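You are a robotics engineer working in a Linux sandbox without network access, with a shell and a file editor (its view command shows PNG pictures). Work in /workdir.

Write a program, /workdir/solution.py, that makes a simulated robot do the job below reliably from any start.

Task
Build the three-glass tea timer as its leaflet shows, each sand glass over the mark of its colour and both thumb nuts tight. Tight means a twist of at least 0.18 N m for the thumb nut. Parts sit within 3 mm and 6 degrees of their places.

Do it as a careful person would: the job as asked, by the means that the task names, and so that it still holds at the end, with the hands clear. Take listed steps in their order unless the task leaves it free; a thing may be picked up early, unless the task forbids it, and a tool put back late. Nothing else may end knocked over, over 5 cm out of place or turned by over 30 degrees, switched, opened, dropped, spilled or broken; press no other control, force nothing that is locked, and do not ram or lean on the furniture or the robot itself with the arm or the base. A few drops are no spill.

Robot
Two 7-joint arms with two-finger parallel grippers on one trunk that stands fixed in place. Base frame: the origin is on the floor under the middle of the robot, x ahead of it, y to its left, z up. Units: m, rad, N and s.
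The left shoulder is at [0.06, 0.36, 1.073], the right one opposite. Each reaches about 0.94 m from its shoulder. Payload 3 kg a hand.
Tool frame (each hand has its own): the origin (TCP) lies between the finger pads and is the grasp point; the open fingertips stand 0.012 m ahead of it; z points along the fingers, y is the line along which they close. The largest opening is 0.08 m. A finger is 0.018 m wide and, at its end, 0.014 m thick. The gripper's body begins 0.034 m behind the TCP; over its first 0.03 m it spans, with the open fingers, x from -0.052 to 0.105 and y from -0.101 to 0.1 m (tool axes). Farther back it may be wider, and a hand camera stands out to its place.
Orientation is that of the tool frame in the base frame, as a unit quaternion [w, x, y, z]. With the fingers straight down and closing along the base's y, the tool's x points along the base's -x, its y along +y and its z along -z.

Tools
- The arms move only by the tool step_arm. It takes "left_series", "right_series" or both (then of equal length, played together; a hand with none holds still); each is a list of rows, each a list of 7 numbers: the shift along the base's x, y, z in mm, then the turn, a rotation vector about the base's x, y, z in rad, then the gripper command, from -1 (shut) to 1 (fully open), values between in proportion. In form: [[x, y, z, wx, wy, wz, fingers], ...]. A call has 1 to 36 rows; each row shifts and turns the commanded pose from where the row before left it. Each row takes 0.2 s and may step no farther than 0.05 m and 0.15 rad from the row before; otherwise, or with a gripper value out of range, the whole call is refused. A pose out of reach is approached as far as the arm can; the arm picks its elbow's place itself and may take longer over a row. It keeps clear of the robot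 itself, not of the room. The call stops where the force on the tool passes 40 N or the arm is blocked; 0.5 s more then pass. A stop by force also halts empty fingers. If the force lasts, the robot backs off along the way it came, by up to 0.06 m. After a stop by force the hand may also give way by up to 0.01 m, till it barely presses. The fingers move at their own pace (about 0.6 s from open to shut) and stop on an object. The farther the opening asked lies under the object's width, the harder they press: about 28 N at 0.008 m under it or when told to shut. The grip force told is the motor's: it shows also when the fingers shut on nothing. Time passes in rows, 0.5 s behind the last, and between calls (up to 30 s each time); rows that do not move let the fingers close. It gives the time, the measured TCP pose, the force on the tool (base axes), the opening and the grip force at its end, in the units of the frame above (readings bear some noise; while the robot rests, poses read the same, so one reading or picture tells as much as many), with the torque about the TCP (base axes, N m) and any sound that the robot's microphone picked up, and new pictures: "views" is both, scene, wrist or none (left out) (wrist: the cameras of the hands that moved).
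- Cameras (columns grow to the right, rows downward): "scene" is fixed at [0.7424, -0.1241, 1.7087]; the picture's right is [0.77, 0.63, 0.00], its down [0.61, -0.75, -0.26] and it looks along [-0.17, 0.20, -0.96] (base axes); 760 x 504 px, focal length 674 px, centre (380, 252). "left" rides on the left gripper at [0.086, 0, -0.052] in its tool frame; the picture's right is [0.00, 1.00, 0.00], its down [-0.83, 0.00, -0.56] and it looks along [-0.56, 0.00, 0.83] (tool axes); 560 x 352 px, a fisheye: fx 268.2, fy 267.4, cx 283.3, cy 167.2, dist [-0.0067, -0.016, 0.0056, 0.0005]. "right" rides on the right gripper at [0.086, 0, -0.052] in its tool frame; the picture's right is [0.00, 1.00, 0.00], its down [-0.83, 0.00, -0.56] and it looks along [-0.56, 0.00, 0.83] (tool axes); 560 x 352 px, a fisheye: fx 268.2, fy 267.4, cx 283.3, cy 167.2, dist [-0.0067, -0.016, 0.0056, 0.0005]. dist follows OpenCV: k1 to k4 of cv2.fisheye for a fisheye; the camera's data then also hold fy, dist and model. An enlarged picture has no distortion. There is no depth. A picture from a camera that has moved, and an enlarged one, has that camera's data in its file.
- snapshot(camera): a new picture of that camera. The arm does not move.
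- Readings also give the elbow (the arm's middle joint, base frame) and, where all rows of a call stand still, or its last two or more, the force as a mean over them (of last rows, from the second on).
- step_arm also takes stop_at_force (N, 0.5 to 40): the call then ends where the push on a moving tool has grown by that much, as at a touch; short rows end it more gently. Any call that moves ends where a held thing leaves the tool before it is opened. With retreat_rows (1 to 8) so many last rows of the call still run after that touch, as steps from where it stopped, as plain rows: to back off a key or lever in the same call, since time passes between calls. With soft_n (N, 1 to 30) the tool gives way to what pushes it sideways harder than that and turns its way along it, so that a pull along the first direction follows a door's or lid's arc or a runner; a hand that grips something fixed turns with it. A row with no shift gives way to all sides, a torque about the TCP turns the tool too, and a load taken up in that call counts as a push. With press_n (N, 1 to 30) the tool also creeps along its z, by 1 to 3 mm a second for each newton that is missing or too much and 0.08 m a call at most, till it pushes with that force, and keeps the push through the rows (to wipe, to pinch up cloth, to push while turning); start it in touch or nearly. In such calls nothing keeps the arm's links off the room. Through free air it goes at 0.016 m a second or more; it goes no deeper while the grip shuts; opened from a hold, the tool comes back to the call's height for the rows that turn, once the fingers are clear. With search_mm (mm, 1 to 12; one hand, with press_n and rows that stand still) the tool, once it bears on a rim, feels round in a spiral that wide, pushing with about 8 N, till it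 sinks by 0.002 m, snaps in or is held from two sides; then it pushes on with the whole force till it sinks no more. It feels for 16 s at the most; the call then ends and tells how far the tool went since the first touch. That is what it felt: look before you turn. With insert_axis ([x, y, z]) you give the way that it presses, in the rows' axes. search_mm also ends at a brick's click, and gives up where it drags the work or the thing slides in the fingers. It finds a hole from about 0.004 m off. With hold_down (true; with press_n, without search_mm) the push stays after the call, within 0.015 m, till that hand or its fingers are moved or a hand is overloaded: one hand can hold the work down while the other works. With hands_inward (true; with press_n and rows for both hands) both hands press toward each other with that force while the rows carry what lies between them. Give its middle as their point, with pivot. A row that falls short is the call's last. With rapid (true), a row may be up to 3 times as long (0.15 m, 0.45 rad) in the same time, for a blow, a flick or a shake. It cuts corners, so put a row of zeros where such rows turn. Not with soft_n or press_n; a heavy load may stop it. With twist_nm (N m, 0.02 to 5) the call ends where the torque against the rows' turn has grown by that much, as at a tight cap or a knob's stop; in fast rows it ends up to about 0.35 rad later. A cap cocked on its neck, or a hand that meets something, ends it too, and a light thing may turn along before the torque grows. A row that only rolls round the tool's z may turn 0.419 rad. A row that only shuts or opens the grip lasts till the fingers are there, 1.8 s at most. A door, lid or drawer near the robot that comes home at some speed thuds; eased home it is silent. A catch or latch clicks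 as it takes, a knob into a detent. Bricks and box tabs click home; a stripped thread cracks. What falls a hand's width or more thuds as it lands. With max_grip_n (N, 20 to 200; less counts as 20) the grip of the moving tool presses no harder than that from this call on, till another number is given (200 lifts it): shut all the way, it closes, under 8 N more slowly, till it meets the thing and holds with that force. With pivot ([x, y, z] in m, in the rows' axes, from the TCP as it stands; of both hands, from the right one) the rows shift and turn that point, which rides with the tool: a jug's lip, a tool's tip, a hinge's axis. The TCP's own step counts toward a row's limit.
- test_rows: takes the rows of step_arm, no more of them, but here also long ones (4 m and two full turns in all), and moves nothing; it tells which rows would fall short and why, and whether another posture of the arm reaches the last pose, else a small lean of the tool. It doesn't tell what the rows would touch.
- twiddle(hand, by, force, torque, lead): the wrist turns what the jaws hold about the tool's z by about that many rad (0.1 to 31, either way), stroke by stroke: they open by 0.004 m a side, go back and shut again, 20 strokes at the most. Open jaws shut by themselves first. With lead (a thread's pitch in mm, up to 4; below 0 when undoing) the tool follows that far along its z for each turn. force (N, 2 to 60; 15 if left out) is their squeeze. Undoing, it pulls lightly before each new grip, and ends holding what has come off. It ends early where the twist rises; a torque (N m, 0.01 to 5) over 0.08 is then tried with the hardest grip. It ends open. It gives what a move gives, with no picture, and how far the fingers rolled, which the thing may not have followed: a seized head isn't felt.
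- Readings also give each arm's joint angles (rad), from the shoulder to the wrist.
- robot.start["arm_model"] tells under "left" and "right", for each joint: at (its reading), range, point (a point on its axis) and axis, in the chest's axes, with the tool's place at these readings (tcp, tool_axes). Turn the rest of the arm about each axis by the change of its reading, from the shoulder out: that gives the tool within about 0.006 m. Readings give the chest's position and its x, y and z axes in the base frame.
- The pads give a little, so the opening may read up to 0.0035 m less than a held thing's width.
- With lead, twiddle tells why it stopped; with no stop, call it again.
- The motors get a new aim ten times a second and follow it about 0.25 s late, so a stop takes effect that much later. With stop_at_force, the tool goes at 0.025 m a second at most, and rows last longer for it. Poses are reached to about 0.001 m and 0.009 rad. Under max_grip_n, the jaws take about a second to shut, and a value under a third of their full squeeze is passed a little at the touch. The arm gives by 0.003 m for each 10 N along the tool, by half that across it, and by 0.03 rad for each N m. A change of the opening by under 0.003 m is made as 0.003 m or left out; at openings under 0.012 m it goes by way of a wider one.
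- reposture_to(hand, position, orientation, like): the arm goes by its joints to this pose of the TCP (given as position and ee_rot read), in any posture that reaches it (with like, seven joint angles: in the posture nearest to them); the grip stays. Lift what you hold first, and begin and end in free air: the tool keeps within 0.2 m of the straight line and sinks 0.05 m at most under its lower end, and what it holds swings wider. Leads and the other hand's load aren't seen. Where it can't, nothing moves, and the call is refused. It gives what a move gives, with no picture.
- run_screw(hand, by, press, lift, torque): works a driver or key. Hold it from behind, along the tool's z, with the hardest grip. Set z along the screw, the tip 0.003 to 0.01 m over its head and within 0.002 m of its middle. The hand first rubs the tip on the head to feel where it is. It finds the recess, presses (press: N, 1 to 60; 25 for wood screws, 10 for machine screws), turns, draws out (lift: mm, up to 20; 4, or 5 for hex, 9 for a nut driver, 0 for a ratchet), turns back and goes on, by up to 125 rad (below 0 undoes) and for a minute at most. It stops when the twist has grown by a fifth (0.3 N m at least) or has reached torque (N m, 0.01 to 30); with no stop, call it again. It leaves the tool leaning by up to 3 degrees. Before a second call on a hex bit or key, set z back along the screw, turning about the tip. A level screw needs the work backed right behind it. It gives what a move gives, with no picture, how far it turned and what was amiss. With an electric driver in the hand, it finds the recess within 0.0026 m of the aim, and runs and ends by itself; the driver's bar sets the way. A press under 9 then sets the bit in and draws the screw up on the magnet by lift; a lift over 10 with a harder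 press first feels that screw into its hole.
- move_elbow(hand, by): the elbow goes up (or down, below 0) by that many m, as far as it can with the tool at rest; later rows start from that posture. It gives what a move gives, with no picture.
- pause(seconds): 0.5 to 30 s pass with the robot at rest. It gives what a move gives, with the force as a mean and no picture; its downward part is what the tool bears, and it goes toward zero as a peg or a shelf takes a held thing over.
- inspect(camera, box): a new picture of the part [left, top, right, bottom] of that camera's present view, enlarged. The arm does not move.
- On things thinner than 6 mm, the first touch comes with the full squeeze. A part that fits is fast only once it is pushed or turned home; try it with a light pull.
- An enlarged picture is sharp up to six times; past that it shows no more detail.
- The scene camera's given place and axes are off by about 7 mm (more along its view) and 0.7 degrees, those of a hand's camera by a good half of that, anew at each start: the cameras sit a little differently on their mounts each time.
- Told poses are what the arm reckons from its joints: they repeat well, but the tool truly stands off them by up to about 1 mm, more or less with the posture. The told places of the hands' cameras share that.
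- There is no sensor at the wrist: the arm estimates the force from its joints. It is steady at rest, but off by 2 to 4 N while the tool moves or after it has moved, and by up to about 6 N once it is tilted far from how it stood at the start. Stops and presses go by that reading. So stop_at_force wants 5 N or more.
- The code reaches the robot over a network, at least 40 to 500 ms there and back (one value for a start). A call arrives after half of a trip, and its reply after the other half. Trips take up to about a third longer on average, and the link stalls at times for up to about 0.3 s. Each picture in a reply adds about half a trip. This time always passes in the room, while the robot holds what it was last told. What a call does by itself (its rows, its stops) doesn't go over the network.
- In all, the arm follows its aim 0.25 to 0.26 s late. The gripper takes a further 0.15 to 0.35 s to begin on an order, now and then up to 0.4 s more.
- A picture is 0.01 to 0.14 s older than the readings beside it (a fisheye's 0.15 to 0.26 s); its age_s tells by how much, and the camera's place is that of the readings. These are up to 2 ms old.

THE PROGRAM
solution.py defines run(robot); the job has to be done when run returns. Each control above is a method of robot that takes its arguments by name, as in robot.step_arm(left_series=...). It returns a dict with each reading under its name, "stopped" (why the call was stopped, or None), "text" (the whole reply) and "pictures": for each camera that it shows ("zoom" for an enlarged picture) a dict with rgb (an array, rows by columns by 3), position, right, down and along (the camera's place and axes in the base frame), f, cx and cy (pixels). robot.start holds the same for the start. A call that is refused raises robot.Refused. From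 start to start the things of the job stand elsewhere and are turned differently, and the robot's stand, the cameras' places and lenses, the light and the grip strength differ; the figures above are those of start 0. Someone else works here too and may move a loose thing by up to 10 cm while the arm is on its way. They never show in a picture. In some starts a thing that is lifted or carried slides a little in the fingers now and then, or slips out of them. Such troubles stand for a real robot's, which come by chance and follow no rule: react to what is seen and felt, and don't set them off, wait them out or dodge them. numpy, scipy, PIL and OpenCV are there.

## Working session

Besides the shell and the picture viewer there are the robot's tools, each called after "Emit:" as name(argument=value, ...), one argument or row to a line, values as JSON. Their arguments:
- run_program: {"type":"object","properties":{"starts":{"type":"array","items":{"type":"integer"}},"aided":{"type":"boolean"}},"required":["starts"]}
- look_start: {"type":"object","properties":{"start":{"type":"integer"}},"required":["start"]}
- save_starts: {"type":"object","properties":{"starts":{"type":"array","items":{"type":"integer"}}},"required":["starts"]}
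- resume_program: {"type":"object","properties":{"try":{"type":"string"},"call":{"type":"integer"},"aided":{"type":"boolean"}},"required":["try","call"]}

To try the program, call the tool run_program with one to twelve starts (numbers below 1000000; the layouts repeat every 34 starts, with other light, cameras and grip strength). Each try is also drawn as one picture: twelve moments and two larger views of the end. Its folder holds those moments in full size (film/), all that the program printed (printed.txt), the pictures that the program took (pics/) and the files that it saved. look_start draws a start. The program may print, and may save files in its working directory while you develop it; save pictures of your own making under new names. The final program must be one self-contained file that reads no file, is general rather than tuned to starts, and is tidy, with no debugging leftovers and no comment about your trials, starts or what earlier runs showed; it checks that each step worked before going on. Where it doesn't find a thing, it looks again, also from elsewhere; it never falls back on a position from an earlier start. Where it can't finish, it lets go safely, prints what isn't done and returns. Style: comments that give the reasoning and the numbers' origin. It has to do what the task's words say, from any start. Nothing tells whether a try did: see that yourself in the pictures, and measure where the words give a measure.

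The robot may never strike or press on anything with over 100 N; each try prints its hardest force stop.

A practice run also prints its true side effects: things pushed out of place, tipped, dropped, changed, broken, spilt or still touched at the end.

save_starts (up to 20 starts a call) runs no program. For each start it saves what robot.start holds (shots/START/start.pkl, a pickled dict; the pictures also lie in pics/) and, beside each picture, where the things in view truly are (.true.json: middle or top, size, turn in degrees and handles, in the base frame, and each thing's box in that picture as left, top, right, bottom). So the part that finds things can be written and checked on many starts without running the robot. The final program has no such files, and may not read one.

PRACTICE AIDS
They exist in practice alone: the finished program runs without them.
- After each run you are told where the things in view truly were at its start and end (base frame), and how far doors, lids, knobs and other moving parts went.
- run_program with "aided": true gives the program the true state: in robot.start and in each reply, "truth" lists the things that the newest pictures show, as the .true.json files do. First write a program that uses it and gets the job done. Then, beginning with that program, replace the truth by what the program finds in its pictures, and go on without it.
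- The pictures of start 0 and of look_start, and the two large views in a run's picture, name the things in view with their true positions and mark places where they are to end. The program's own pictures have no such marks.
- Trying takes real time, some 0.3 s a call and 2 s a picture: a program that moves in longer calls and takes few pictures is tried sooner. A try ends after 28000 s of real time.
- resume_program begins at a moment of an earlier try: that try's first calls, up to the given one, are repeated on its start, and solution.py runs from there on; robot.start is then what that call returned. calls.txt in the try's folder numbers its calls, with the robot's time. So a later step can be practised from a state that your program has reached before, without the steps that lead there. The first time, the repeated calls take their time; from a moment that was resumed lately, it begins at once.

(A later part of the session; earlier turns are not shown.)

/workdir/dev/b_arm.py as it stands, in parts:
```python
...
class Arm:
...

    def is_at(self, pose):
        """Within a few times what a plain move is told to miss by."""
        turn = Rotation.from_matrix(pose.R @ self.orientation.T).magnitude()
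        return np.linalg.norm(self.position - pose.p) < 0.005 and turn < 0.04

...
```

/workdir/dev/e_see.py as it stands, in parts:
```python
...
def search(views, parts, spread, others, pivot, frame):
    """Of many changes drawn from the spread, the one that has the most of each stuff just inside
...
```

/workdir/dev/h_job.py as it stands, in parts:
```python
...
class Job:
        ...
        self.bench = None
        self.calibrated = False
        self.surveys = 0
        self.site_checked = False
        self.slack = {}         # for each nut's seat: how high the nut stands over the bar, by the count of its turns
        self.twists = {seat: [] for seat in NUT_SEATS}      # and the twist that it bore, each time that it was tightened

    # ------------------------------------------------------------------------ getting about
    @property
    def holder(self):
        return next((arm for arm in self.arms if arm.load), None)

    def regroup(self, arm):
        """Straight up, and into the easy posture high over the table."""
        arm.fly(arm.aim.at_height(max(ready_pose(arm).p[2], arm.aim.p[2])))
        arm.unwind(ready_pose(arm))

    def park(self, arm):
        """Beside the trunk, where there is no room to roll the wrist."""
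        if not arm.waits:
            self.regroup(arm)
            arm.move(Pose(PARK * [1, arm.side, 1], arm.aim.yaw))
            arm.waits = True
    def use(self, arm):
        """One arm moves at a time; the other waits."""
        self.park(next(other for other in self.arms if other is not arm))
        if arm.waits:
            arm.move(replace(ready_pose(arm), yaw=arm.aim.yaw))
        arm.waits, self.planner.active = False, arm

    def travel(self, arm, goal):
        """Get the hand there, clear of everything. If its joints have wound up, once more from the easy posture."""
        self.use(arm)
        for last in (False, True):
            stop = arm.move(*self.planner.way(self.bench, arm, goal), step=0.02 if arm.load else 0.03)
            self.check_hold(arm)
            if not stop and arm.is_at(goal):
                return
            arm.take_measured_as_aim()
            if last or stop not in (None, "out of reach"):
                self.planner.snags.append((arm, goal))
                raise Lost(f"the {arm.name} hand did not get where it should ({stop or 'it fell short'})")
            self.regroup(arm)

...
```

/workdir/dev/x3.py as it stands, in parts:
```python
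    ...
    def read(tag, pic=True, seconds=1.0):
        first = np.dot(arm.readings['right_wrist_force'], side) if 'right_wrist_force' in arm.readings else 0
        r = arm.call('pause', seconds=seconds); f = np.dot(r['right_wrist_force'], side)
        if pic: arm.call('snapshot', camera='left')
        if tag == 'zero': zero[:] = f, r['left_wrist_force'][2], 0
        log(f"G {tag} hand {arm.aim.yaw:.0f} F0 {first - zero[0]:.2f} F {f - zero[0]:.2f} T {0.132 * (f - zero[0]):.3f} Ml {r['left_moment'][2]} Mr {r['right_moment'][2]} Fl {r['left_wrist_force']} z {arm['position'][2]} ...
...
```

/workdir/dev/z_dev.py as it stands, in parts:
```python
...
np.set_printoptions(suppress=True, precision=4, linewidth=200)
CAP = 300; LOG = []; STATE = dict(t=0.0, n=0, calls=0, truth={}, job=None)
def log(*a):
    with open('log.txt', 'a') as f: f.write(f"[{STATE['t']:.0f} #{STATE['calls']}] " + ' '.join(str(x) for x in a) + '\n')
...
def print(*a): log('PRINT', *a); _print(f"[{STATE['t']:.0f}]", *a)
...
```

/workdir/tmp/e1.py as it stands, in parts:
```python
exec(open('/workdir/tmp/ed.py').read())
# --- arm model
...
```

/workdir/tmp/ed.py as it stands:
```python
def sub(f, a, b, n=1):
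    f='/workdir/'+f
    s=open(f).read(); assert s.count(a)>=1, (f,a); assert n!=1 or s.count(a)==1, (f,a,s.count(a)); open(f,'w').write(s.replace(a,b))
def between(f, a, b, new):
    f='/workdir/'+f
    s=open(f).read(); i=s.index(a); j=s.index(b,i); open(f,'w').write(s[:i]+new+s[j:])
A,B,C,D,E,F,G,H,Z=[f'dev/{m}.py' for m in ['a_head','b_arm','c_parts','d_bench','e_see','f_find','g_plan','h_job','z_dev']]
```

```bash
cd /workdir; grep " l " runs/028_start32/q.txt | cut -c1-170
```

```text
4 7 l s 6 [0.419 0.28  1.101] [0.065, -0.417, 0.115, 2.382, 0.087, 1.429, 0.145] [0.006 0.354 1.395]
7 10 l s 7 [0.57 0.14 1.1 ] [0.15, 0.106, 0.246, 1.833, 0.04, 1.372, 0.387] [0.169 0.323 1.379]
10 13 l s 6 [0.7   0.261 1.1  ] [0.033, 0.293, 0.138, 1.606, -0.044, 1.246, 0.182] [0.229 0.343 1.352]
13 16 l s 3 [0.7   0.261 1.15 ] [0.037, 0.281, 0.14, 1.497, -0.042, 1.365, 0.18] [0.225 0.342 1.354]
14 18 l r 0 [0.56 0.22 1.15] [0.328, -0.131, -0.051, 2.016, -0.009, 1.258, 0.279] [0.099 0.351 1.397]
15 20 l s 8 [0.331 0.381 1.198] [0.182, -0.939, -0.162, 2.508, -0.131, 1.566, 0.082] [-0.141  0.41   1.325]
44 71 l s 8 [0.561 0.22  1.149] [0.29, -0.126, -0.017, 2.012, -0.002, 1.257, 0.271] [0.101 0.349 1.397]
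45 73 l s 6 [0.636 0.068 1.078] [0.387, 0.298, 0.093, 1.651, -0.026, 1.196, 0.016] [0.216 0.288 1.351]
48 77 l s 11 [0.636 0.068 1.018] [0.518, 0.34, -0.056, 1.749, 0.024, 1.049, 1.382] [0.221 0.273 1.343]
51 81 l s 11 [0.636 0.068 0.928] [0.38, 0.456, 0.096, 1.82, -0.049, 0.871, 0.031] [0.255 0.274 1.321]
54 85 l s 11 [0.637 0.069 0.928] [0.175, 0.475, 0.325, 1.82, -0.19, 0.878, -1.279] [0.266 0.297 1.318]
57 90 l s 11 [0.636 0.068 0.928] [-0.033, 0.522, 0.56, 1.817, -0.351, 0.901, -2.569] [0.279 0.323 1.312]
60 107 l s 7 [0.636 0.068 1.148] [-0.066, 0.328, 0.642, 1.506, -0.202, 1.37, -2.663] [0.227 0.322 1.351]
61 112 l r 0 [0.56 0.22 1.15] [0.22, -0.134, 0.051, 2.019, 0.007, 1.25, 0.269] [0.098 0.347 1.397]
62 114 l s 8 [0.33  0.381 1.199] [0.192, -0.939, -0.171, 2.505, -0.133, 1.571, 0.089] [-0.14   0.413  1.325]
93 164 l s 8 [0.56 0.22 1.15] [0.302, -0.126, -0.03, 2.009, -0.002, 1.265, 0.272] [0.101 0.35  1.397]
94 172 l s 35 [0.88  0.01  0.872] [0.154, 1.312, 0.536, 0.771, -0.6, 0.581, -3.089] [0.373 0.269 1.085]
97 175 l s 1 [0.884 0.01  0.872] [0.164, 1.337, 0.541, 0.724, -0.592, 0.6, -3.107] [0.372 0.265 1.078]
98 178 l s 11 [0.884 0.011 0.823] [0.255, 1.541, 0.532, 0.436, -0.534, 0.646, -3.199] [0.357 0.239 1.011]
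99 179 l s 1 [0.883 0.01  0.825] [0.26, 1.503, 0.454, 0.487, -0.447, 0.628, -3.215] [0.36  0.243 1.021]
100 180 l s 1 [0.883 0.01  0.824] [0.26, 1.503, 0.456, 0.487, -0.447, 0.63, -3.213] [0.36  0.243 1.02 ]
101 180 l s 1 [0.882 0.009 0.824] [0.279, 1.494, 0.387, 0.492, -0.365, 0.621, -3.231] [0.36  0.241 1.021]
102 182 l s 1 [0.883 0.011 0.823] [0.304, 1.471, 0.283, 0.518, -0.234, 0.602, -3.264] [0.361 0.242 1.026]
103 183 l s 1 [0.883 0.011 0.823] [0.319, 1.47, 0.234, 0.517, -0.176, 0.597, -3.267] [0.36  0.24  1.025]
104 185 l s 7 [0.884 0.01  0.873] [0.272, 1.293, 0.281, 0.726, -0.25, 0.576, -3.218] [0.368 0.251 1.084]
105 192 l s 31 [0.599 0.119 0.953] [0.789, 0.681, -0.492, 1.431, 0.239, 1.682, -0.171] [0.268 0.207 1.273]
108 194 l s 2 [0.598 0.116 0.952] [0.789, 0.682, -0.49, 1.428, 0.244, 1.684, -0.159] [0.268 0.206 1.272]
109 196 l s 3 [0.598 0.116 0.94 ] [0.787, 0.695, -0.483, 1.44, 0.248, 1.66, -0.161] [0.27  0.204 1.269]
110 196 l s 1 [0.598 0.116 0.941] [0.792, 0.691, -0.485, 1.442, 0.239, 1.656, -0.161] [0.268 0.204 1.27 ]
111 197 l s 1 [0.598 0.116 0.941] [0.792, 0.691, -0.485, 1.442, 0.239, 1.656, -0.161] [0.268 0.204 1.27 ]
112 198 l s 1 [0.597 0.115 0.941] [0.794, 0.691, -0.485, 1.443, 0.239, 1.656, -0.159] [0.268 0.203 1.27 ]
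113 199 l s 1 [0.597 0.117 0.942] [0.792, 0.688, -0.487, 1.449, 0.237, 1.655, -0.161] [0.268 0.204 1.271]
114 201 l s 5 [0.597 0.117 0.932] [0.791, 0.698, -0.482, 1.456, 0.241, 1.637, -0.162] [0.269 0.203 1.268]
115 206 l s 21 [0.597 0.117 0.829] [0.752, 0.841, -0.422, 1.48, 0.276, 1.468, -0.171] [0.292 0.189 1.227]
116 206 l s 1 [0.597 0.117 0.832] [0.754, 0.836, -0.424, 1.484, 0.274, 1.471, -0.169] [0.291 0.19  1.229]
117 208 l s 2 [0.598 0.117 0.829] [0.75, 0.845, -0.421, 1.477, 0.276, 1.473, -0.171] [0.292 0.19  1.227]
118 209 l s 1 [0.598 0.117 0.829] [0.75, 0.841, -0.421, 1.48, 0.276, 1.468, -0.169] [0.292 0.19  1.227]
119 211 l s 6 [0.597 0.117 0.876] [0.757, 0.763, -0.429, 1.484, 0.246, 1.538, -0.159] [0.282 0.198 1.249]
122 217 l s 15 [ 0.532 -0.009  0.898] [1.25, 0.461, -0.611, 2.018, 0.365, 0.773, 1.054] [0.168 0.184 1.326]
125 221 l s 11 [ 0.508 -0.048  0.875] [1.101, 0.469, -0.374, 2.004, 0.241, 0.71, 0.059] [0.182 0.185 1.32 ]
128 224 l s 1 [ 0.507 -0.049  0.875] [1.103, 0.469, -0.372, 2.004, 0.241, 0.71, 0.063] [0.182 0.185 1.32 ]
129 226 l s 11 [ 0.507 -0.05   0.826] [1.089, 0.571, -0.349, 1.993, 0.304, 0.628, 0.023] [0.194 0.164 1.297]
130 227 l s 1 [ 0.508 -0.049  0.826] [1.079, 0.569, -0.34, 1.993, 0.311, 0.627, 0.003] [0.196 0.165 1.297]
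131 228 l s 1 [ 0.507 -0.05   0.825] [1.08, 0.571, -0.34, 1.993, 0.311, 0.627, 0.005] [0.196 0.165 1.297]
132 229 l s 1 [ 0.508 -0.049  0.825] [1.079, 0.571, -0.34, 1.993, 0.311, 0.627, 0.003] [0.196 0.165 1.297]
133 230 l s 1 [ 0.507 -0.049  0.826] [1.08, 0.569, -0.34, 1.993, 0.311, 0.628, 0.005] [0.195 0.165 1.297]
134 231 l s 1 [ 0.507 -0.049  0.826] [1.08, 0.569, -0.34, 1.993, 0.311, 0.628, 0.005] [0.195 0.165 1.297]
135 233 l s 7 [ 0.507 -0.05   0.876] [1.103, 0.468, -0.372, 2.002, 0.251, 0.714, 0.045] [0.182 0.185 1.32 ]
136 237 l s 18 [0.618 0.092 0.96 ] [0.916, 0.375, -0.506, 1.916, 0.23, 0.909, -0.129] [0.203 0.239 1.341]
139 240 l s 2 [0.616 0.092 0.96 ] [0.918, 0.37, -0.506, 1.922, 0.229, 0.908, -0.126] [0.202 0.24  1.341]
140 245 l s 24 [0.617 0.092 0.841] [0.859, 0.583, -0.426, 1.946, 0.37, 0.691, -0.216] [0.24  0.203 1.296]
141 246 l s 1 [0.616 0.092 0.842] [0.864, 0.583, -0.429, 1.939, 0.365, 0.705, -0.202] [0.24  0.202 1.295]
142 247 l s 1 [0.617 0.091 0.843] [0.864, 0.583, -0.429, 1.936, 0.365, 0.709, -0.201] [0.24  0.202 1.295]
143 248 l s 1 [0.617 0.091 0.842] [0.862, 0.586, -0.429, 1.936, 0.365, 0.707, -0.201] [0.24  0.202 1.295]
144 249 l s 1 [0.617 0.091 0.843] [0.862, 0.583, -0.429, 1.936, 0.365, 0.707, -0.201] [0.24  0.202 1.295]
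145 250 l s 5 [0.617 0.09  0.833] [0.855, 0.602, -0.419, 1.932, 0.374, 0.693, -0.206] [0.244 0.2   1.291]
146 252 l s 1 [0.617 0.09  0.832] [0.853, 0.606, -0.417, 1.932, 0.374, 0.689, -0.206] [0.244 0.2   1.29 ]
147 252 l s 1 [0.617 0.09  0.835] [0.855, 0.599, -0.419, 1.934, 0.37, 0.695, -0.204] [0.243 0.201 1.292]
148 254 l s 2 [0.617 0.091 0.832] [0.852, 0.606, -0.415, 1.93, 0.372, 0.691, -0.206] [0.244 0.2   1.29 ]
149 255 l s 1 [0.617 0.09  0.832] [0.852, 0.606, -0.415, 1.93, 0.372, 0.691, -0.206] [0.244 0.2   1.29 ]
150 257 l s 6 [0.617 0.091 0.881] [0.876, 0.508, -0.45, 1.941, 0.311, 0.771, -0.168] [0.228 0.215 1.313]
153 261 l s 12 [ 0.375 -0.053  0.874] [1.337, 0.264, -0.405, 2.328, 0.19, 0.583, 0.524] [0.128 0.216 1.358]
156 264 l s 1 [ 0.375 -0.053  0.874] [1.335, 0.262, -0.405, 2.328, 0.192, 0.583, 0.522] [0.128 0.217 1.359]
157 266 l s 11 [ 0.375 -0.052  0.825] [1.286, 0.382, -0.34, 2.318, 0.278, 0.482, 0.461] [0.14  0.186 1.337]
158 267 l s 1 [ 0.375 -0.052  0.826] [1.286, 0.38, -0.34, 2.32, 0.278, 0.48, 0.461] [0.14  0.186 1.337]
159 268 l s 1 [ 0.376 -0.053  0.826] [1.285, 0.382, -0.34, 2.316, 0.278, 0.482, 0.459] [0.14  0.185 1.337]
160 269 l s 1 [ 0.376 -0.052  0.825] [1.285, 0.38, -0.34, 2.32, 0.278, 0.48, 0.459] [0.14  0.186 1.337]
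161 270 l s 1 [ 0.376 -0.052  0.825] [1.285, 0.382, -0.34, 2.318, 0.278, 0.48, 0.459] [0.14  0.186 1.337]
162 271 l s 1 [ 0.375 -0.053  0.825] [1.285, 0.382, -0.339, 2.318, 0.278, 0.48, 0.461] [0.14  0.186 1.337]
163 273 l s 7 [ 0.376 -0.052  0.875] [1.316, 0.26, -0.387, 2.327, 0.182, 0.585, 0.527] [0.129 0.218 1.359]
164 279 l s 26 [0.636 0.065 0.961] [0.911, 0.456, -0.492, 1.794, 0.255, 0.958, -0.367] [0.216 0.223 1.325]
167 282 l s 2 [0.635 0.065 0.96 ] [0.909, 0.461, -0.49, 1.785, 0.255, 0.969, -0.365] [0.217 0.222 1.324]
168 287 l s 24 [0.636 0.065 0.841] [0.859, 0.658, -0.419, 1.813, 0.367, 0.759, -0.433] [0.25  0.19  1.277]
169 288 l s 1 [0.635 0.066 0.842] [0.86, 0.653, -0.421, 1.819, 0.365, 0.759, -0.433] [0.25  0.191 1.278]
170 289 l s 1 [0.635 0.065 0.842] [0.86, 0.649, -0.419, 1.822, 0.367, 0.749, -0.433] [0.249 0.191 1.279]
171 290 l s 1 [0.635 0.066 0.842] [0.86, 0.648, -0.419, 1.827, 0.368, 0.747, -0.435] [0.249 0.192 1.28 ]
172 290 l s 1 [0.635 0.066 0.842] [0.86, 0.649, -0.417, 1.826, 0.368, 0.747, -0.435] [0.249 0.192 1.279]
173 292 l s 5 [0.634 0.065 0.833] [0.853, 0.665, -0.408, 1.824, 0.374, 0.733, -0.438] [0.252 0.19  1.275]
174 293 l s 1 [0.634 0.065 0.831] [0.853, 0.668, -0.407, 1.822, 0.374, 0.73, -0.438] [0.253 0.189 1.274]
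175 294 l s 1 [0.634 0.065 0.835] [0.853, 0.661, -0.408, 1.824, 0.372, 0.735, -0.436] [0.251 0.19  1.276]
176 296 l s 2 [0.635 0.066 0.831] [0.85, 0.668, -0.405, 1.822, 0.372, 0.73, -0.436] [0.253 0.19  1.274]
177 297 l s 1 [0.635 0.066 0.831] [0.85, 0.668, -0.405, 1.822, 0.372, 0.73, -0.436] [0.253 0.19  1.274]
178 298 l s 6 [0.634 0.065 0.881] [0.871, 0.574, -0.435, 1.831, 0.318, 0.808, -0.403] [0.238 0.203 1.298]
```

```bash
cd /workdir; python3 - <<'EOF'
exec(open('/workdir/tmp/ed.py').read())
sub(B,'''    def is_at(self, pose):''','''    @property
    def is_wound(self):
        """Each round trip leaves the upper arm turned a little further about its own axis, and in the
        end the elbow swings out sideways. In the easy posture that joint is within 0.15 rad of zero."""
        return abs(self["joint angles"][2]) > 0.3

    def is_at(self, pose):''')
sub(H,'''        """Get the hand there, clear of everything. If its joints have wound up, once more from the easy posture."""
        self.use(arm)
''','''        """Get the hand there, clear of everything. If it falls short, once more from the easy posture."""
        self.use(arm)
        if arm.is_wound and not arm.load:
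            self.regroup(arm)
''')
sub(Z,"CAP = 300","CAP = 3300")
EOF
cat tmp/g3.py; python3 tmp/g3.py runs/026_start4 runs/026_start15 runs/026_start32 runs/026_start3 | cut -c1-1500; grep take_stock runs/026_start*/log.txt | grep -v "> take" | awk '{print $1,$4,$5}' | sort -u -k1,1 | cut -c1-80
```

```text
import re,sys
wrap=lambda a:(a+180)%360-180
for f in sys.argv[1:]:
    L=open(f+'/log.txt').read().splitlines()
    print('==',f,[re.search(r'\(\[(.*?)\]',l).group(1) for l in L if '] take_stock' in l][:1]); last=None; out=[]; d=''; tot=0; stop=''
    for l in L:
        m=re.search(r'rel (-?[\d.]+) nz ([\d.]+) byaw (-?[\d.]+)',l)
        if '> screw_home' in l:
            if out: print('  ',' '.join(out))
            out=[re.search(r"'(\w+) cost",l).group(1)[0]+re.search(r"', (-?)0.064",l).group(1)]; tot=0
        if 'see_timer' in l and 'fit' in l:
            v=[float(x) for x in re.search(r' d \[(.*?)\]',l).group(1).split()]; d=(v[0]**2+v[1]**2)**.5
            if out and d>3: out.append(f'<{d:.0f}>')
        if 'passed its limit' in l: stop='#'
        if 'left the tool' in l: stop='^'
        if '] stroke' in l and m:
            a=re.search(r'stroke (\d+) P(\d+) T (-?[\d.]+) slack ([\d.]+)',l); r=float(m.group(1)); g=l.split(' g ')[1].split()[0]; ang=int(a.group(1)); t=-wrap(r-last+ang)+ang
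            if ang==30 and float(a.group(4))==0: tot+=t; out.append(f"{'p' if a.group(2)!='0' else ''}{t:.0f}:{100*float(a.group(3)):.0f}{stop}")
            elif abs(t-ang)>12 or stop: out.append(f'[{t:.0f}/{ang}{stop}]')
            stop=''
        if m: last=float(m.group(1))
        if '] tighten' in l and out: out.append(f'= {tot:.0f} g{g}'); print('  ',' '.join(out)); out=[]
        if 'PRINT Look' in l and out: out.append('!'+re.sub(r'.*again: ','',l)[:32]+f' = {tot:.0f} g{g}'); print('  ',' '.join(out)); out=[]
    print('  ',' '.join(out))
== runs/026_start4 ['15.2, 15.6']
   l- [255/255^] 29:17 10:10 13:14 9:15 1:8 p3:15 p0:0# p1:0 p2:12# p4:15 p0:3 p-1:11 p2:11 <4> p0:18 <4> = 73 g19.5
   l- 0:14 <5> 2:18 1:12 1:11 1:11 p0:2# p0:11 <5> p0:-1 p0:0 p0:-3 p0:6 p0:17# p1:12 <3> p0:2 <5> = 6 g20.3
   l- 2:9 <3> 1:12 1:12 1:5 2:14 p0:19 p1:13 p0:0# <4> p2:19 p2:18 p1:14# p2:21 <3> p1:18# p0:0 = 16 g19.9
   r
== runs/026_start15 ['16.2, 13.5']
   r- 23:2 14:10 3:10 2:4 8:9 p9:13 p5:12 p1:8# p1:6 p2:8 <4> p-1:1 p1:0 p0:0 p0:11 = 68 g20.9
   r- 1:7 <5> 1:7 1:16 0:14 1:19 p1:14 p1:6 p0:0 p0:-4# p0:0 p1:8 p0:7# <5> p1:-5 p-1:-4 = 7 g21.0
   r- 1:-0 <4> 0:11 1:15 1:6 0:8 p0:2 p1:10 p1:8 p0:0# p0:7
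== runs/026_start32 ['27.8, 27.7']
   l- 28:17 27:11 19:24 0:0# 7:24 = 81 g36.2
   r <5> <4> 28:10 27:15 13:14 0:13 0:0 <8> p-1:0 <4> <4> p1:1 <5> <5> p-1:-2 <4> <3> p1:0 <3> <4> p0:-2 <4> <9> p0:-2 <4> <4> p-1:-9 <4> <4> p1:-1 <3> <3> p0:-4 = 68 g36.1
   r <3> 0:-1 <3> <6> 0:0 <6> -1:-2 0:-2 <3> <5> 1:-1 <4> p0:-2 p0:-5 <4> p0:-1 <3> p0:-2 <4> p0:0 <12> p0:-5 <14> p6:14 p1:8 p16:22 = 23 g35.9
   r 2:21 <4> 2:21 2:30 2:19 3:26 = 11 g35.4
   
== runs/026_start3 ['18.5, 14.6']
   l- [152/150^] 30:16 11:19 21:17 7:16 3:21 p3:15 p1:10 p1:-1# p2:14 p5:18# p5:17 p2:10# p1:24# p3:22 <3> = 95 g24.3
   l 29:16 16:16 6:8 20:14 0:9 p3:20 p1:28 p7:31 = 82 g24.6
   
runs/026_start1/log.txt:[1328 ([20.3, 22.9],
runs/026_start1/log.txt:[191 ([20.3, 22.9],
runs/026_start1/log.txt:[406 ([20.3, 22.9],
runs/026_start1/log.txt:[86 ([20.3, 22.9],
runs/026_start11/log.txt:[98 ([25.1, 28.6],
runs/026_start15/log.txt:[118 ([16.2, 13.5],
runs/026_start19/log.txt:[102 ([23.6, 23.4],
runs/026_start20/log.txt:[88 ([17.4, 17.2],
runs/026_start20/log.txt:[977 ([17.4, 17.2],
runs/026_start24/log.txt:[92 ([31.5, 29.6],
runs/026_start29/log.txt:[88 ([26.2, 25.6],
runs/026_start3/log.txt:[204 ([18.5, 14.6],
runs/026_start3/log.txt:[89 ([18.5, 14.6],
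runs/026_start30/log.txt:[115 ([15.5, 13.8],
runs/026_start32/log.txt:[87 ([27.8, 27.7],
runs/026_start4/log.txt:[101 ([15.2, 15.6],
runs/026_start4/log.txt:[237 ([15.2, 15.6],
runs/026_start9/log.txt:[94 ([17.9, 18.4],
```

```bash
cd /workdir; sed -n 236,345p runs/026_start32/log.txt | grep -E "stroke|see_timer|screw_home|stop" | sed -E 's/ +/ /g; s/fit[0-9]+ see_timer base//' | cut -c1-175
```

```text
[741 #475]  0.83 d [ 1.2 2.1 -0.3] r [0. 0. 1.1] err [0. 1. 0.1] 0.3
[745 #477] > screw_home ('right cost 0.6 first [0.6648 0.0093 0.8639] 211 stroke 270 stop [0.6288 0.1463 0.8533] -87 45', 0.064)
[746 #479]  0.79 d [-0.6 -0. -0.2] r [0. 0. 0.1] err [-0.5 0.9 -0.1] 0.3
[760 #488] stroke 270 P0 T -0.043 slack 0.0046 z 0.8697 rel 86.0 nz 0.8600 byaw -56.0 Fh [1.7, 0.8, 2.1] g 35.9 
[761 #490]  0.72 d [ 1.6 -0.9 -0.6] r [0. 0. 0.1] err [ 0.1 1. -0.7] 0.5
[774 #496] stroke 270 P0 T -0.200 slack 0.0039 z 0.8685 rel 176.0 nz 0.8600 byaw -56.0 Fh [-0.8, 0.1, 2.1] g 35.7 
[775 #498]  0.71 d [ 1.8 -0.8 -0. ] r [0. 0. 0.1] err [ 0.9 1.2 -0.7] 0.6
[792 #507] stroke 270 P0 T -0.092 slack 0.0031 z 0.8676 rel -94.0 nz 0.8590 byaw -56.0 Fh [0.2, 1.0, 1.8] g 36.3 
[793 #509]  0.75 d [ 1.8 -1.2 -0.1] r [0. 0. 0.1] err [ 0.7 1. -0.9] 0.7
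[808 #518] stroke 270 P0 T 0.000 slack 0.0024 z 0.8667 rel -3.0 nz 0.8580 byaw -57.0 Fh [-0.4, 1.1, 1.9] g 35.9 
[809 #520]  0.80 d [ 1.1 -1.1 -0. ] r [ 0. 0. -0.7] err [ 0.8 0.9 -0.9] 0.9
[825 #529] stroke 270 P0 T -0.057 slack 0.0016 z 0.8671 rel 87.0 nz 0.8570 byaw -57.0 Fh [0.4, -0.6, 3.0] g 35.6 
[826 #531]  0.72 d [ 1.7 -2.1 -0.1] r [ 0. 0. -0.5] err [ 1.5 -1.1 -1. ] 0.4
[843 #540] stroke 270 P0 T 0.000 slack 0.0009 z 0.866 rel 177.0 nz 0.8570 byaw -57.0 Fh [0.2, 0.5, 2.3] g 35.4 
[844 #542]  0.75 d [ 3.4 -3.5 0.2] r [ 0. 0. -0.1] err [ 0.9 -0.6 -0.8] 0.4
[860 #551] stroke 270 P0 T -0.025 slack 0.0001 z 0.8647 rel -92.0 nz 0.8560 byaw -58.0 Fh [1.2, -0.7, 3.1] g 35.9 
[861 #553]  0.81 d [ 1.3 -1.1 -0. ] r [ 0. 0. -0.3] err [ 0.2 1.2 -0.8] 1.1
[873 #562] stroke 36 P0 T 0.000 slack 0.0000 z 0.8643 rel -125.0 nz 0.8560 byaw -61.0 Fh [1.0, -1.5, 2.2] g 35.9 
[874 #564]  0.78 d [3.5 1.8 1. ] r [ 0. 0. -3.8] err [-0.2 1.1 0.2] 0.3
[884 #573] stroke 30 P0 T 0.100 slack 0.0000 z 0.8658 rel -153.0 nz 0.8560 byaw -62.0 Fh [0.8, -0.2, 3.7] g 36.0 
[886 #575]  0.78 d [ 2.7 0.3 -0.2] r [ 0. 0. -1.7] err [ 0.5 1.4 -0. ] -0.5
[896 #584] stroke 30 P0 T 0.149 slack 0.0000 z 0.8654 rel -180.0 nz 0.8560 byaw -63.0 Fh [0.6, 1.1, 4.0] g 35.7 
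[897 #586]  0.80 d [ 0.3 0.1 -0.2] r [ 0. 0. -0.8] err [-0.2 1.5 -0.2] -0.3
[907 #595] stroke 30 P0 T 0.143 slack 0.0000 z 0.8647 rel 167.0 nz 0.8560 byaw -64.0 Fh [0.1, 1.0, 4.0] g 35.8 
[908 #597]  0.79 d [ 0.6 -0. -0. ] r [ 0. 0. -0.9] err [ 0.3 1.5 -0.3] -0.2
[916 #604] stroke 30 P0 T 0.130 slack 0.0000 z 0.8646 rel 167.0 nz 0.8560 byaw -67.0 Fh [-0.1, 1.0, 3.4] g 36.0 
[918 #606]  0.76 d [ 2.7 -0.9 0.1] r [ 0. 0. -2.7] err [-0. 1.5 -0.2] 0.1
[928 #615] stroke 30 P0 T 0.005 slack 0.0000 z 0.8649 rel 167.0 nz 0.8560 byaw -96.0 Fh [1.8, 0.3, 4.8] g 36.0 
[929 #617]  0.34 d [-2.6 -0.1 -0. ] r [ 0. 0. -1.3] err [-30.6 -2.6 -0.2] 27.8
[929 #617]  0.36 d [-8.1 -2.4 -0.1] r [0. 0. 4.1] err [-36.1 -4.9 -0.3] 33.1
[945 #631] stroke 30 P12 T 0.000 slack 0.0000 z 0.8646 rel 168.0 nz 0.8560 byaw -108.0 Fh [1.6, 0.4, 4.3] g 36.3 
[946 #633]  0.39 d [-3.9 1.3 -0. ] r [ 0. 0. -0.6] err [-43.9 -0.2 -0.2] 40.4
[946 #633]  0.38 d [-3.9 1.3 -0.1] r [ 0. 0. -0.6] err [-43.9 -0.1 -0.3] 40.5
[960 #645] stroke 30 P12 T 0.012 slack 0.0000 z 0.8638 rel 167.0 nz 0.8560 byaw -113.0 Fh [2.0, 0.3, 3.4] g 36.4 
[961 #647]  0.33 d [-1.3 4.8 -0. ] r [0. 0. 0.8] err [-51.3 2.3 -0.2] 46.9
[961 #647]  0.32 d [-1.4 4.9 -0.1] r [0. 0. 0.9] err [-51.4 2.4 -0.3] 46.9
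[976 #659] stroke 30 P15 T -0.015 slack 0.0000 z 0.8647 rel 168.0 nz 0.8560 byaw -131.0 Fh [2.0, 0.1, 2.7] g 36.2 
[977 #661]  0.30 d [ 2.1 2.9 -0.1] r [0. 0. 2.2] err [-68.9 11.4 -0.3] 66.3
[977 #661]  0.30 d [ 1.7 2.7 -0.1] r [0. 0. 2.6] err [-69.3 11.2 -0.3] 66.7
[991 #673] stroke 30 P15 T 0.000 slack 0.0000 z 0.8645 rel 167.0 nz 0.8560 byaw -144.0 Fh [1.5, 0.8, 2.4] g 36.0 
[992 #675]  0.34 d [1.7 2.9 0. ] r [ 0. 0. -1.4] err [-75.3 24.4 -0.2] 75.6
[992 #675]  0.35 d [ 1.9 3.2 -0.1] r [ 0. 0. -1.6] err [-75.1 24.8 -0.3] 75.5
[1008 #689] stroke 30 P15 T -0.017 slack 0.0000 z 0.8652 rel 167.0 nz 0.8560 byaw -147.0 Fh [2.0, 1.5, 2.1] g 36.2 
[1009 #691]  0.33 d [ 0.2 4. -0. ] r [ 0. 0. -0.5] err [-77.8 26.6 -0.2] 79.6
[1009 #691]  0.32 d [ 6.3 6.3 -0.2] r [ 0. 0. -6.2] err [-71.7 28.8 -0.4] 73.8
[1027 #705] stroke 30 P15 T -0.024 slack 0.0000 z 0.8651 rel 167.0 nz 0.8560 byaw -150.0 Fh [2.3, 1.6, 0.5] g 36.2 
[1028 #707]  0.27 d [-1. 4.1 -0. ] r [0. 0. 1.] err [-81. 28.7 -0.2] 84.0
[1028 #707]  0.28 d [-1.2 4.2 -0.1] r [0. 0. 1.1] err [-81.2 28.8 -0.3] 84.1
[1042 #718] stroke 30 P15 T -0.092 slack 0.0000 z 0.8646 rel 168.0 nz 0.8560 byaw -168.0 Fh [1.5, 0.8, 0.2] g 36.0 
[1043 #720]  0.28 d [ 1.9 3.8 -0.1] r [0. 0. 2.7] err [-90.1 46.3 -0.3] -76.2
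[1043 #720]  0.28 d [ 1.8 3.9 -0.1] r [0. 0. 2.8] err [-90.2 46.4 -0.4] -76.2
[1056 #730] stroke 30 P15 T -0.012 slack 0.0000 z 0.8645 rel 167.0 nz 0.8560 byaw -178.0 Fh [2.0, 1.1, 0.6] g 35.8 
[1057 #732]  0.31 d [-0.9 2.9 -0. ] r [0. 0. 0.8] err [-88.9 58.5 -0.2] -68.2
[1057 #732]  0.32 d [-1.1 3. -0.1] r [0. 0. 1.] err [-89.1 58.5 -0.3] -68.0
[1071 #744] stroke 30 P15 T -0.045 slack 0.0000 z 0.8642 rel 167.0 nz 0.8560 byaw 164.0 Fh [1.8, 0.1, 0.5] g 36.1 
[1075 #748]  0.24 d [-0.4 2.1 -0. ] r [0. 0. 0.9] err [-87.4 77.7 -0.2] -50.0
[1075 #748]  0.24 d [-0.4 2.2 -0.1] r [0. 0. 0.9] err [-87.4 77.7 -0.3] -50.0
[1110 #761]  0.12 d [-0.1 2.2 -0.1] r [ 0. 0. -0.3] err [-87.1 77.8 -0.3] -51.2
[1110 #761]  0.13 d [ 0.1 2.2 -0. ] r [ 0. 0. -0.3] err [-86.9 77.7 -0.2] -51.3
[1114 #763] > screw_home ('right cost 0.6 first [ 0.6781 -0.0033 0.8633] 210 stroke 270 stop [0.6666 0.1379 0.8526] -97 45', 0.064)
[1115 #765]  0.10 d [-2. 1.4 0.1] r [0. 0. 1.2] err [-89. 76.9 -0.1] -49.8
[1115 #765]  0.10 d [-2.9 1. 0.1] r [0. 0. 2.] err [-89.9 76.5 -0.1] -48.9
[1125 #772] stroke 30 P0 T -0.012 slack 0.0000 z 0.8645 rel 167.0 nz 0.8560 byaw 137.0 Fh [2.6, 0.1, 2.1] g 36.4 
[1126 #774]  0.27 d [ 2.1 2.6 -0.2] r [0. 0. 2.3] err [-73.9 104.2 -0.4] -21.7
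```

```bash
cd /workdir; grep -n "^SEEN\|^PERHAPS\|SEEN, " dev/*.py; python3 - <<'EOF'
import re,glob,numpy as np
for f in sorted(glob.glob('/workdir/runs/026_start*/log.txt')):
    L=open(f).read().splitlines(); on=False; sh=[]; last=None; o=[]
    for l in L:
        if '> screw_home' in l: on=True; sh=[]
        m=re.search(r'see_timer base ([\d.]+) .*err \[(.*?)\] (-?[\d.]+)',l)
        if m: last=(float(m.group(1)),np.hypot(*map(float,m.group(2).split()[:2])),float(m.group(3)))
        if on and '] stroke' in l: sh.append(last)
        if on and ('] tighten' in l or 'PRINT' in l) and sh:
            on=False; a=np.array(sh); o.append(f"n{len(a)} {a[:,0].min():.2f}/{np.median(a[:,0]):.2f} e{a[:,1].max():.0f}")
    print(f.split('/')[3],' | '.join(o))
EOF
```

```text
dev/f_find.py:6:PERHAPS = 0.2               # enough to go and look closely
dev/f_find.py:7:SEEN = 0.45                 # in a close picture: 0.6 and more where the part is there
026_start1 n22 0.68/0.79 e2 | n17 0.63/0.78 e7 | n14 0.69/0.79 e3
026_start11 n22 0.62/0.75 e1 | n23 0.63/0.73 e3
026_start15 n22 0.71/0.80 e2 | n14 0.68/0.82 e2 | n10 0.74/0.81 e2
026_start19 n12 0.68/0.77 e2 | n11 0.69/0.78 e4
026_start20 n22 0.38/0.75 e17 | n17 0.66/0.80 e2
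026_start24 n11 0.67/0.69 e2 | n12 0.64/0.73 e1
026_start29 n11 0.66/0.71 e2 | n15 0.75/0.80 e3
026_start3 n27 0.67/0.71 e1 | n21 0.74/0.79 e1
026_start30 n18 0.71/0.74 e2 | n22 0.75/0.82 e2
026_start32 n14 0.70/0.78 e2 | n22 0.28/0.72 e107 | n14 0.10/0.35 e129 | n5 0.76/0.80 e2
026_start4 n22 0.71/0.77 e2 | n14 0.76/0.80 e2 | n14 0.69/0.76 e2 | n2 0.72/0.72 e2
026_start9 n16 0.67/0.76 e1 | n17 0.64/0.75 e1
```

```bash
cd /workdir; awk '/> screw_home/{n++} n==1' runs/026_start20/log.txt | grep -E "stroke|see_timer|screw_home|stop|PRINT" | sed -E 's/ +/ /g; s/fit[0-9]+ see_timer base//' | cut -c1-175 | sed -n '1p;14,60p'
```

```text
[547 #329] > screw_home ('left cost 0.3 first [0.6262 0.0149 0.8624] 59 stroke 270 stop [ 0.6031 -0.1231 0.8518] 97 45', -0.064)
[643 #395]  0.73 d [0.2 3.2 0.2] r [ 0. 0. -2.] err [0.5 1.9 0.6] 0.3
[659 #404] stroke 270 P0 T 0.013 slack 0.0001 z 0.8647 rel -22.0 nz 0.8560 byaw 93.0 Fh [0.1, -0.9, 0.4] g 22.7 
[660 #406]  0.74 d [-0.2 0.5 -0. ] r [0. 0. 0.3] err [0.3 1.4 0.6] 0.6
[670 #412] stroke 36 P0 T 0.001 slack 0.0000 z 0.8649 rel -58.0 nz 0.8560 byaw 93.0 Fh [0.6, -0.8, 0.1] g 21.9 
[671 #414]  0.82 d [-0.6 -0.4 -0.2] r [ 0. 0. -0.4] err [-0.4 1.1 0.4] 0.1
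[681 #422] stroke 30 P0 T 0.194 slack 0.0000 z 0.8643 rel -85.0 nz 0.8560 byaw 94.0 Fh [0.6, -1.4, -0.6] g 21.6 
[682 #424]  0.74 d [-0.3 0.8 -0.1] r [0. 0. 0.3] err [-0.7 1.9 0.3] -0.6
[690 #431] stroke 30 P0 T 0.177 slack 0.0000 z 0.8643 rel -108.0 nz 0.8560 byaw 94.0 Fh [0.4, -1.2, -0.2] g 21.7 
[691 #433]  0.80 d [-0. 0.2 -0.1] r [0. 0. 0.1] err [0.3 1.1 0.2] -0.5
[701 #442] stroke 30 P0 T 0.186 slack 0.0000 z 0.8642 rel -115.0 nz 0.8560 byaw 94.0 Fh [0.1, -1.1, -0.3] g 22.3 
[702 #444]  0.78 d [-0.2 0.3 0. ] r [ 0. 0. -0.1] err [0. 1.4 0.2] -0.7
[712 #453] stroke 30 P0 T 0.139 slack 0.0000 z 0.864 rel -118.0 nz 0.8560 byaw 94.0 Fh [-0.2, -1.3, -0.7] g 21.7 
[713 #455]  0.80 d [ 0.1 0.2 -0.2] r [ 0. 0. -0.] err [0.1 1.6 0. ] -0.7
[723 #464] stroke 30 P0 T 0.190 slack 0.0000 z 0.8642 rel -120.0 nz 0.8560 byaw 94.0 Fh [-0.1, -1.3, -0.7] g 22.1 
[724 #466]  0.77 d [ 0. -0. 0.2] r [0. 0. 0.2] err [0.1 1.6 0.2] -0.5
[737 #478] stroke 30 P12 T 0.240 slack 0.0000 z 0.8634 rel -122.0 nz 0.8560 byaw 94.0 Fh [-0.2, -1.1, 0.0] g 22.2 
[738 #480]  0.76 d [-0.2 0.5 0. ] r [ 0. 0. -0.] err [-0.1 1.1 0.3] -0.6
[753 #492] stroke 30 P12 T 0.127 slack 0.0000 z 0.8654 rel -123.0 nz 0.8560 byaw 94.0 Fh [-0.2, 0.0, 0.4] g 22.3 
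[754 #494]  0.76 d [-0.1 2.7 -0.1] r [ 0. 0. -0.2] err [-0.2 0.8 0.2] -0.7
[770 #508] stroke 30 P15 T 0.150 slack 0.0000 z 0.8644 rel -124.0 nz 0.8560 byaw 93.0 Fh [0.8, -0.3, 0.7] g 21.9 
[771 #510]  0.74 d [0.8 3.5 0. ] r [ 0. 0. -0.5] err [-0.4 1.3 0.2] -0.2
[788 #526] stroke 30 P15 T 0.211 slack 0.0000 z 0.8637 rel -125.0 nz 0.8560 byaw 93.0 Fh [0.4, -0.1, 0.1] g 22.1 
[790 #528]  0.77 d [-0.3 3.7 0.1] r [ 0. 0. -0.2] err [-0.7 0.9 0.3] -0.5
[805 #542] stroke 30 P15 T 0.201 slack 0.0000 z 0.8643 rel -127.0 nz 0.8560 byaw 93.0 Fh [0.7, 0.4, -0.2] g 22.3 
[806 #544]  0.77 d [-0.6 2.9 -0.1] r [ 0. 0. -0.4] err [-0.3 1.8 0.2] -0.8
[824 #560] stroke 30 P15 T -0.013 slack 0.0000 z 0.8653 rel -126.0 nz 0.8560 byaw 88.0 Fh [0.8, 0.3, 0.0] g 21.9 
[825 #562]  0.75 d [-3.3 4.2 -0. ] r [ 0. 0. -4.] err [-0.6 1. 0.2] 0.2
[843 #578] stroke 30 P15 T 0.000 slack 0.0000 z 0.8639 rel -126.0 nz 0.8560 byaw 74.0 Fh [0.7, 0.3, -0.1] g 22.5 
[844 #580]  0.38 d [-1. 1.1 0.2] r [ 0. 0. -1.6] err [14.5 -1.9 0.4] 12.6
[844 #580]  0.79 d [-15.1 4.4 -0.2] r [ 0. 0. -13.9] err [ 0.3 1.3 -0. ] 0.2
[860 #594] stroke 30 P15 T -0.016 slack 0.0000 z 0.8643 rel -127.0 nz 0.8560 byaw 59.0 Fh [0.2, -0.1, -0.9] g 22.0 
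[861 #596]  0.38 d [-0.3 0.4 0.2] r [ 0. 0. -0.9] err [15.1 -7.3 0.1] 14.4
[861 #596]  0.38 d [-0.4 0.4 0.2] r [ 0. 0. -0.9] err [15. -7.2 0.1] 14.3
[877 #610] stroke 30 P15 T -0.016 slack 0.0000 z 0.8641 rel -127.0 nz 0.8560 byaw 46.0 Fh [0.2, -0.6, -0.4] g 22.0 
[881 #614]  0.26 d [1.9 3.3 0.2] r [ 0. 0. -0.4] err [ 27.3 -14.4 0.2] 27.9
[881 #614]  0.26 d [-2.5 4.9 0.4] r [ 0. 0. -4.6] err [ 22.9 -12.8 0.4] 23.7
[927 #631]  0.19 d [ 0.4 2.5 -0.2] r [ 0. 0. -0.8] err [ 25.7 -16.2 -0.2] 26.4
[927 #631]  0.19 d [ 0.1 2.6 -0.3] r [ 0. 0. -1.] err [ 25.4 -16.1 -0.3] 26.2
[940 #636] PRINT Looking again: the timer is not where it was.
[1023 #673]  0.62 d [ 1. 0.1 -0.7] r [0. 0. 1.1] err [-0. -1.4 -1. ] 0.4
```

```bash
cd /workdir; grep -hE "^\[[0-9]+ #[0-9]+\] (press|stroke 30 P1)|passed its limit" runs/026_start4/log.txt runs/026_start3/log.txt| sed -E 's/ +/ /g; s/slack 0.0000//; s/nz 0.8560//; s/stopped in//; s/: the force on.*//' | cut -c1-130 | head -90
```

```text
[884 #505] press 12 z 0.8651 F [-0.6, 2.8, 10.8]
[888 #508] stroke 30 P12 T 0.151  z 0.8635 rel -117.0  byaw 150.0 Fh [4.1, 2.0, -1.6] g 19.9 
[900 #519] press 12 z 0.8654 F [-3.8, 3.0, 11.6]
[902 #520] stop left [0.6031, 0.0738, 0.8637] [-0.1, 0.7, 0.8]  row 5 (left hand)
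[904 #521] stroke 30 P12 T 0.000  z 0.8636 rel -117.0  byaw 150.0 Fh [3.5, 2.4, -1.6] g 20.2 
[916 #532] press 15 z 0.865 F [-2.2, 2.7, 13.4]
[920 #535] stroke 30 P15 T 0.000  z 0.8602 rel -118.0  byaw 150.0 Fh [3.8, 1.9, -1.5] g 20.3 
[935 #548] press 15 z 0.864 F [-7.1, 2.7, 17.0]
[939 #550] stop left [0.6036, 0.073, 0.8637] [-0.8, 1.4, 0.1]  row 4 (left hand)
[940 #551] stroke 30 P15 T 0.119  z 0.8637 rel -120.0  byaw 150.0 Fh [3.6, 1.8, -1.6] g 19.7 
[952 #561] press 15 z 0.8639 F [-3.8, 4.7, 14.9]
[957 #564] stroke 30 P15 T 0.152  z 0.864 rel -124.0  byaw 150.0 Fh [3.8, 2.0, -1.6] g 19.9 
[972 #577] press 15 z 0.8635 F [-3.9, 2.1, 15.6]
[977 #580] stroke 30 P15 T 0.030  z 0.8637 rel -124.0  byaw 149.0 Fh [2.8, 1.1, -0.8] g 19.6 
[994 #595] press 15 z 0.8638 F [-1.0, 3.5, 14.7]
[999 #598] stroke 30 P15 T 0.114  z 0.8635 rel -123.0  byaw 147.0 Fh [2.5, 2.1, -1.2] g 19.8 
[1010 #608] press 15 z 0.8638 F [-2.4, 4.7, 13.0]
[1016 #611] stroke 30 P15 T 0.107  z 0.8637 rel -125.0  byaw 145.0 Fh [2.6, 2.1, -1.9] g 20.5 
[1028 #622] press 15 z 0.8653 F [-4.8, 3.2, 16.5]
[1033 #625] stroke 30 P15 T 0.181  z 0.8632 rel -125.0  byaw 143.0 Fh [3.1, 1.1, -2.0] g 19.5 
[1158 #710] press 12 z 0.8654 F [-4.5, 3.6, 11.9]
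[1162 #712] stop left [0.59, 0.0729, 0.8638] [0.9, 1.7, -0.8]  row 3 (left hand)
[1163 #713] stroke 30 P12 T 0.022  z 0.8638 rel -130.0  byaw 141.0 Fh [3.3, 2.2, -0.1] g 19.8 
[1176 #724] press 12 z 0.8651 F [-3.8, 3.8, 12.1]
[1180 #727] stroke 30 P12 T 0.110  z 0.8627 rel -130.0  byaw 143.0 Fh [3.6, 1.8, -0.7] g 20.4 
[1190 #735] press 15 z 0.8659 F [-5.7, 2.8, 16.7]
[1194 #738] stroke 30 P15 T -0.008  z 0.8607 rel -130.0  byaw 143.0 Fh [3.4, 1.2, -1.1] g 20.2 
[1207 #749] press 15 z 0.8659 F [-5.2, 4.4, 16.8]
[1212 #752] stroke 30 P15 T 0.003  z 0.8636 rel -130.0  byaw 143.0 Fh [3.1, 0.2, -0.3] g 19.7 
[1224 #763] press 15 z 0.8658 F [-5.7, 3.2, 17.7]
[1229 #766] stroke 30 P15 T -0.030  z 0.8636 rel -130.0  byaw 143.0 Fh [3.7, 0.4, -0.8] g 19.9 
[1240 #775] press 15 z 0.8657 F [-7.1, 3.6, 16.1]
[1244 #778] stroke 30 P15 T 0.064  z 0.8603 rel -130.0  byaw 143.0 Fh [3.1, 0.2, -0.6] g 20.0 
[1257 #789] press 15 z 0.8658 F [-5.7, 3.3, 14.4]
[1260 #791] stop left [0.5828, 0.0707, 0.8636] [-1.3, 1.6, -1.4]  row 3 (left hand)
[1261 #792] stroke 30 P15 T 0.171  z 0.864 rel -130.0  byaw 143.0 Fh [4.3, 1.0, -0.7] g 20.0 
[1273 #802] press 15 z 0.8658 F [-5.1, 3.2, 14.7]
[1278 #805] stroke 30 P15 T 0.119  z 0.8639 rel -131.0  byaw 143.0 Fh [4.1, 1.2, -1.1] g 19.8 
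[1290 #816] press 15 z 0.8662 F [-2.8, 5.0, 15.4]
[1295 #819] stroke 30 P15 T 0.025  z 0.8636 rel -131.0  byaw 146.0 Fh [4.0, 1.5, -1.3] g 20.3 
[1418 #904] press 12 z 0.865 F [-2.2, 2.4, 12.8]
[1423 #907] stroke 30 P12 T 0.192  z 0.8639 rel -138.0  byaw 145.0 Fh [1.4, -0.2, -2.6] g 20.5 
[1435 #918] press 12 z 0.8656 F [-1.7, 2.5, 13.2]
[1440 #921] stroke 30 P12 T 0.134  z 0.8626 rel -139.0  byaw 145.0 Fh [0.5, -0.5, -2.0] g 20.1 
[1455 #934] press 15 z 0.8636 F [-2.3, 1.8, 14.3]
[1457 #935] stop left [0.5711, 0.0689, 0.8635] [0.3, 0.0, -0.1]  row 6 (left hand)
[1458 #936] stroke 30 P15 T 0.000  z 0.8635 rel -139.0  byaw 143.0 Fh [0.1, -0.2, -2.6] g 20.7 
[1472 #948] press 15 z 0.8637 F [-0.1, 1.9, 13.6]
[1477 #951] stroke 30 P15 T 0.186  z 0.8638 rel -141.0  byaw 143.0 Fh [-0.3, 0.3, -2.7] g 20.0 
[1492 #964] press 15 z 0.8637 F [-4.2, 3.7, 15.1]
[1497 #967] stroke 30 P15 T 0.183  z 0.8636 rel -143.0  byaw 143.0 Fh [0.2, 0.1, -2.6] g 20.4 
[1512 #980] press 15 z 0.8639 F [-5.4, 2.8, 15.8]
[1515 #982] stop left [0.57, 0.076, 0.8637] [-1.1, 0.0, -0.4]  row 4 (left hand)
[1517 #983] stroke 30 P15 T 0.138  z 0.8637 rel -144.0  byaw 142.0 Fh [0.0, 0.1, -1.9] g 19.8 
[1531 #996] press 15 z 0.8639 F [-3.3, 2.5, 14.5]
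[1536 #999] stroke 30 P15 T 0.213  z 0.8636 rel -146.0  byaw 140.0 Fh [0.0, 0.3, -2.6] g 20.0 
[1551 #1012] press 15 z 0.8638 F [-1.0, 2.1, 14.9]
[1555 #1014] stop left [0.5718, 0.0838, 0.8635] [-2.5, 1.4, 0.5]  row 4 (left hand)
[1556 #1015] stroke 30 P15 T 0.184  z 0.8635 rel -147.0  byaw 140.0 Fh [0.5, -0.2, -3.2] g 19.7 
[1574 #1030] press 15 z 0.8612 F [0.3, 0.1, 13.9]
[1578 #1033] stroke 30 P15 T 0.000  z 0.8599 rel -147.0  byaw 140.0 Fh [0.6, 0.4, -3.3] g 19.9 
[809 #553] press 12 z 0.8644 F [-2.3, -0.9, 11.2]
[813 #556] stroke 30 P12 T 0.152  z 0.8641 rel 59.0  byaw 4.0 Fh [1.1, 1.6, 1.0] g 24.4 
[826 #569] press 12 z 0.8655 F [-2.4, 2.6, 12.2]
[830 #572] stroke 30 P12 T 0.099  z 0.8639 rel 58.0  byaw 4.0 Fh [1.4, 1.7, 0.5] g 23.6 
[840 #583] stop left [0.3739, 0.1444, 0.8643] [5.7, -3.9, -2.5] stopped (left hand)
[843 #585] press 15 z 0.8642 F [-8.0, 5.5, 30.8]
[845 #586] stop left [0.3752, 0.1443, 0.8644] [1.8, 1.0, 1.2]  row 6 (left hand)
[846 #587] stroke 30 P15 T -0.014  z 0.8642 rel 57.0  byaw 5.0 Fh [1.0, 1.4, 0.8] g 24.0 
[857 #598] press 15 z 0.8642 F [-1.1, 3.1, 15.0]
[861 #601] stroke 30 P15 T 0.139  z 0.864 rel 55.0  byaw 5.0 Fh [1.1, 1.2, 1.1] g 23.7 
[872 #612] press 15 z 0.8642 F [-2.4, 0.6, 11.4]
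[875 #615] stop left [0.3737, 0.1446, 0.8644] [2.6, -2.3, 0.8]  row 1 (left hand)
[875 #615] stroke 30 P15 T 0.176  z 0.8644 rel 50.0  byaw 4.0 Fh [1.5, 1.3, 1.1] g 23.9 
[884 #623] press 15 z 0.8643 F [-2.7, 3.6, 13.7]
[888 #626] stroke 30 P15 T 0.171  z 0.864 rel 45.0  byaw 4.0 Fh [1.4, 1.1, 1.0] g 23.5 
[902 #640] stop left [0.3739, 0.1446, 0.8642] [-0.3, -1.3, 3.1]  row 1 (left hand)
[903 #641] press 15 z 0.8642 F [1.1, -2.0, 0.6]
[906 #643] stroke 30 P15 T 0.101  z 0.864 rel 43.0  byaw 4.0 Fh [1.6, 1.6, 1.9] g 23.9 
[916 #653] stop left [0.3744, 0.1444, 0.8652] [2.7, 0.1, -1.2]  row 3 (left hand)
[921 #658] press 15 z 0.8644 F [-0.4, 2.8, 9.6]
[925 #661] stop left [0.375, 0.1441, 0.864] [1.1, -2.2, -0.3]  row 1 (left hand)
[925 #661] stroke 30 P15 T 0.245  z 0.864 rel 42.0  byaw 4.0 Fh [1.7, 1.7, 0.7] g 24.1 
[938 #674] press 15 z 0.8643 F [-2.9, 2.3, 14.7]
[942 #677] stroke 30 P15 T 0.225  z 0.864 rel 39.0  byaw 4.0 Fh [1.7, 1.7, 0.9] g 24.3 
[1262 #917] press 12 z 0.8652 F [-2.7, 2.6, 14.1]
[1266 #920] stroke 30 P12 T 0.198  z 0.8641 rel -89.0  byaw 126.0 Fh [0.5, 1.8, 1.4] g 24.5 
[1281 #935] press 12 z 0.8656 F [-3.4, 4.4, 13.1]
[1285 #938] stroke 30 P12 T 0.282  z 0.8642 rel -90.0  byaw 126.0 Fh [0.7, 2.0, 1.4] g 24.1 
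[1296 #949] press 15 z 0.8651 F [-2.1, 4.5, 15.5]
```

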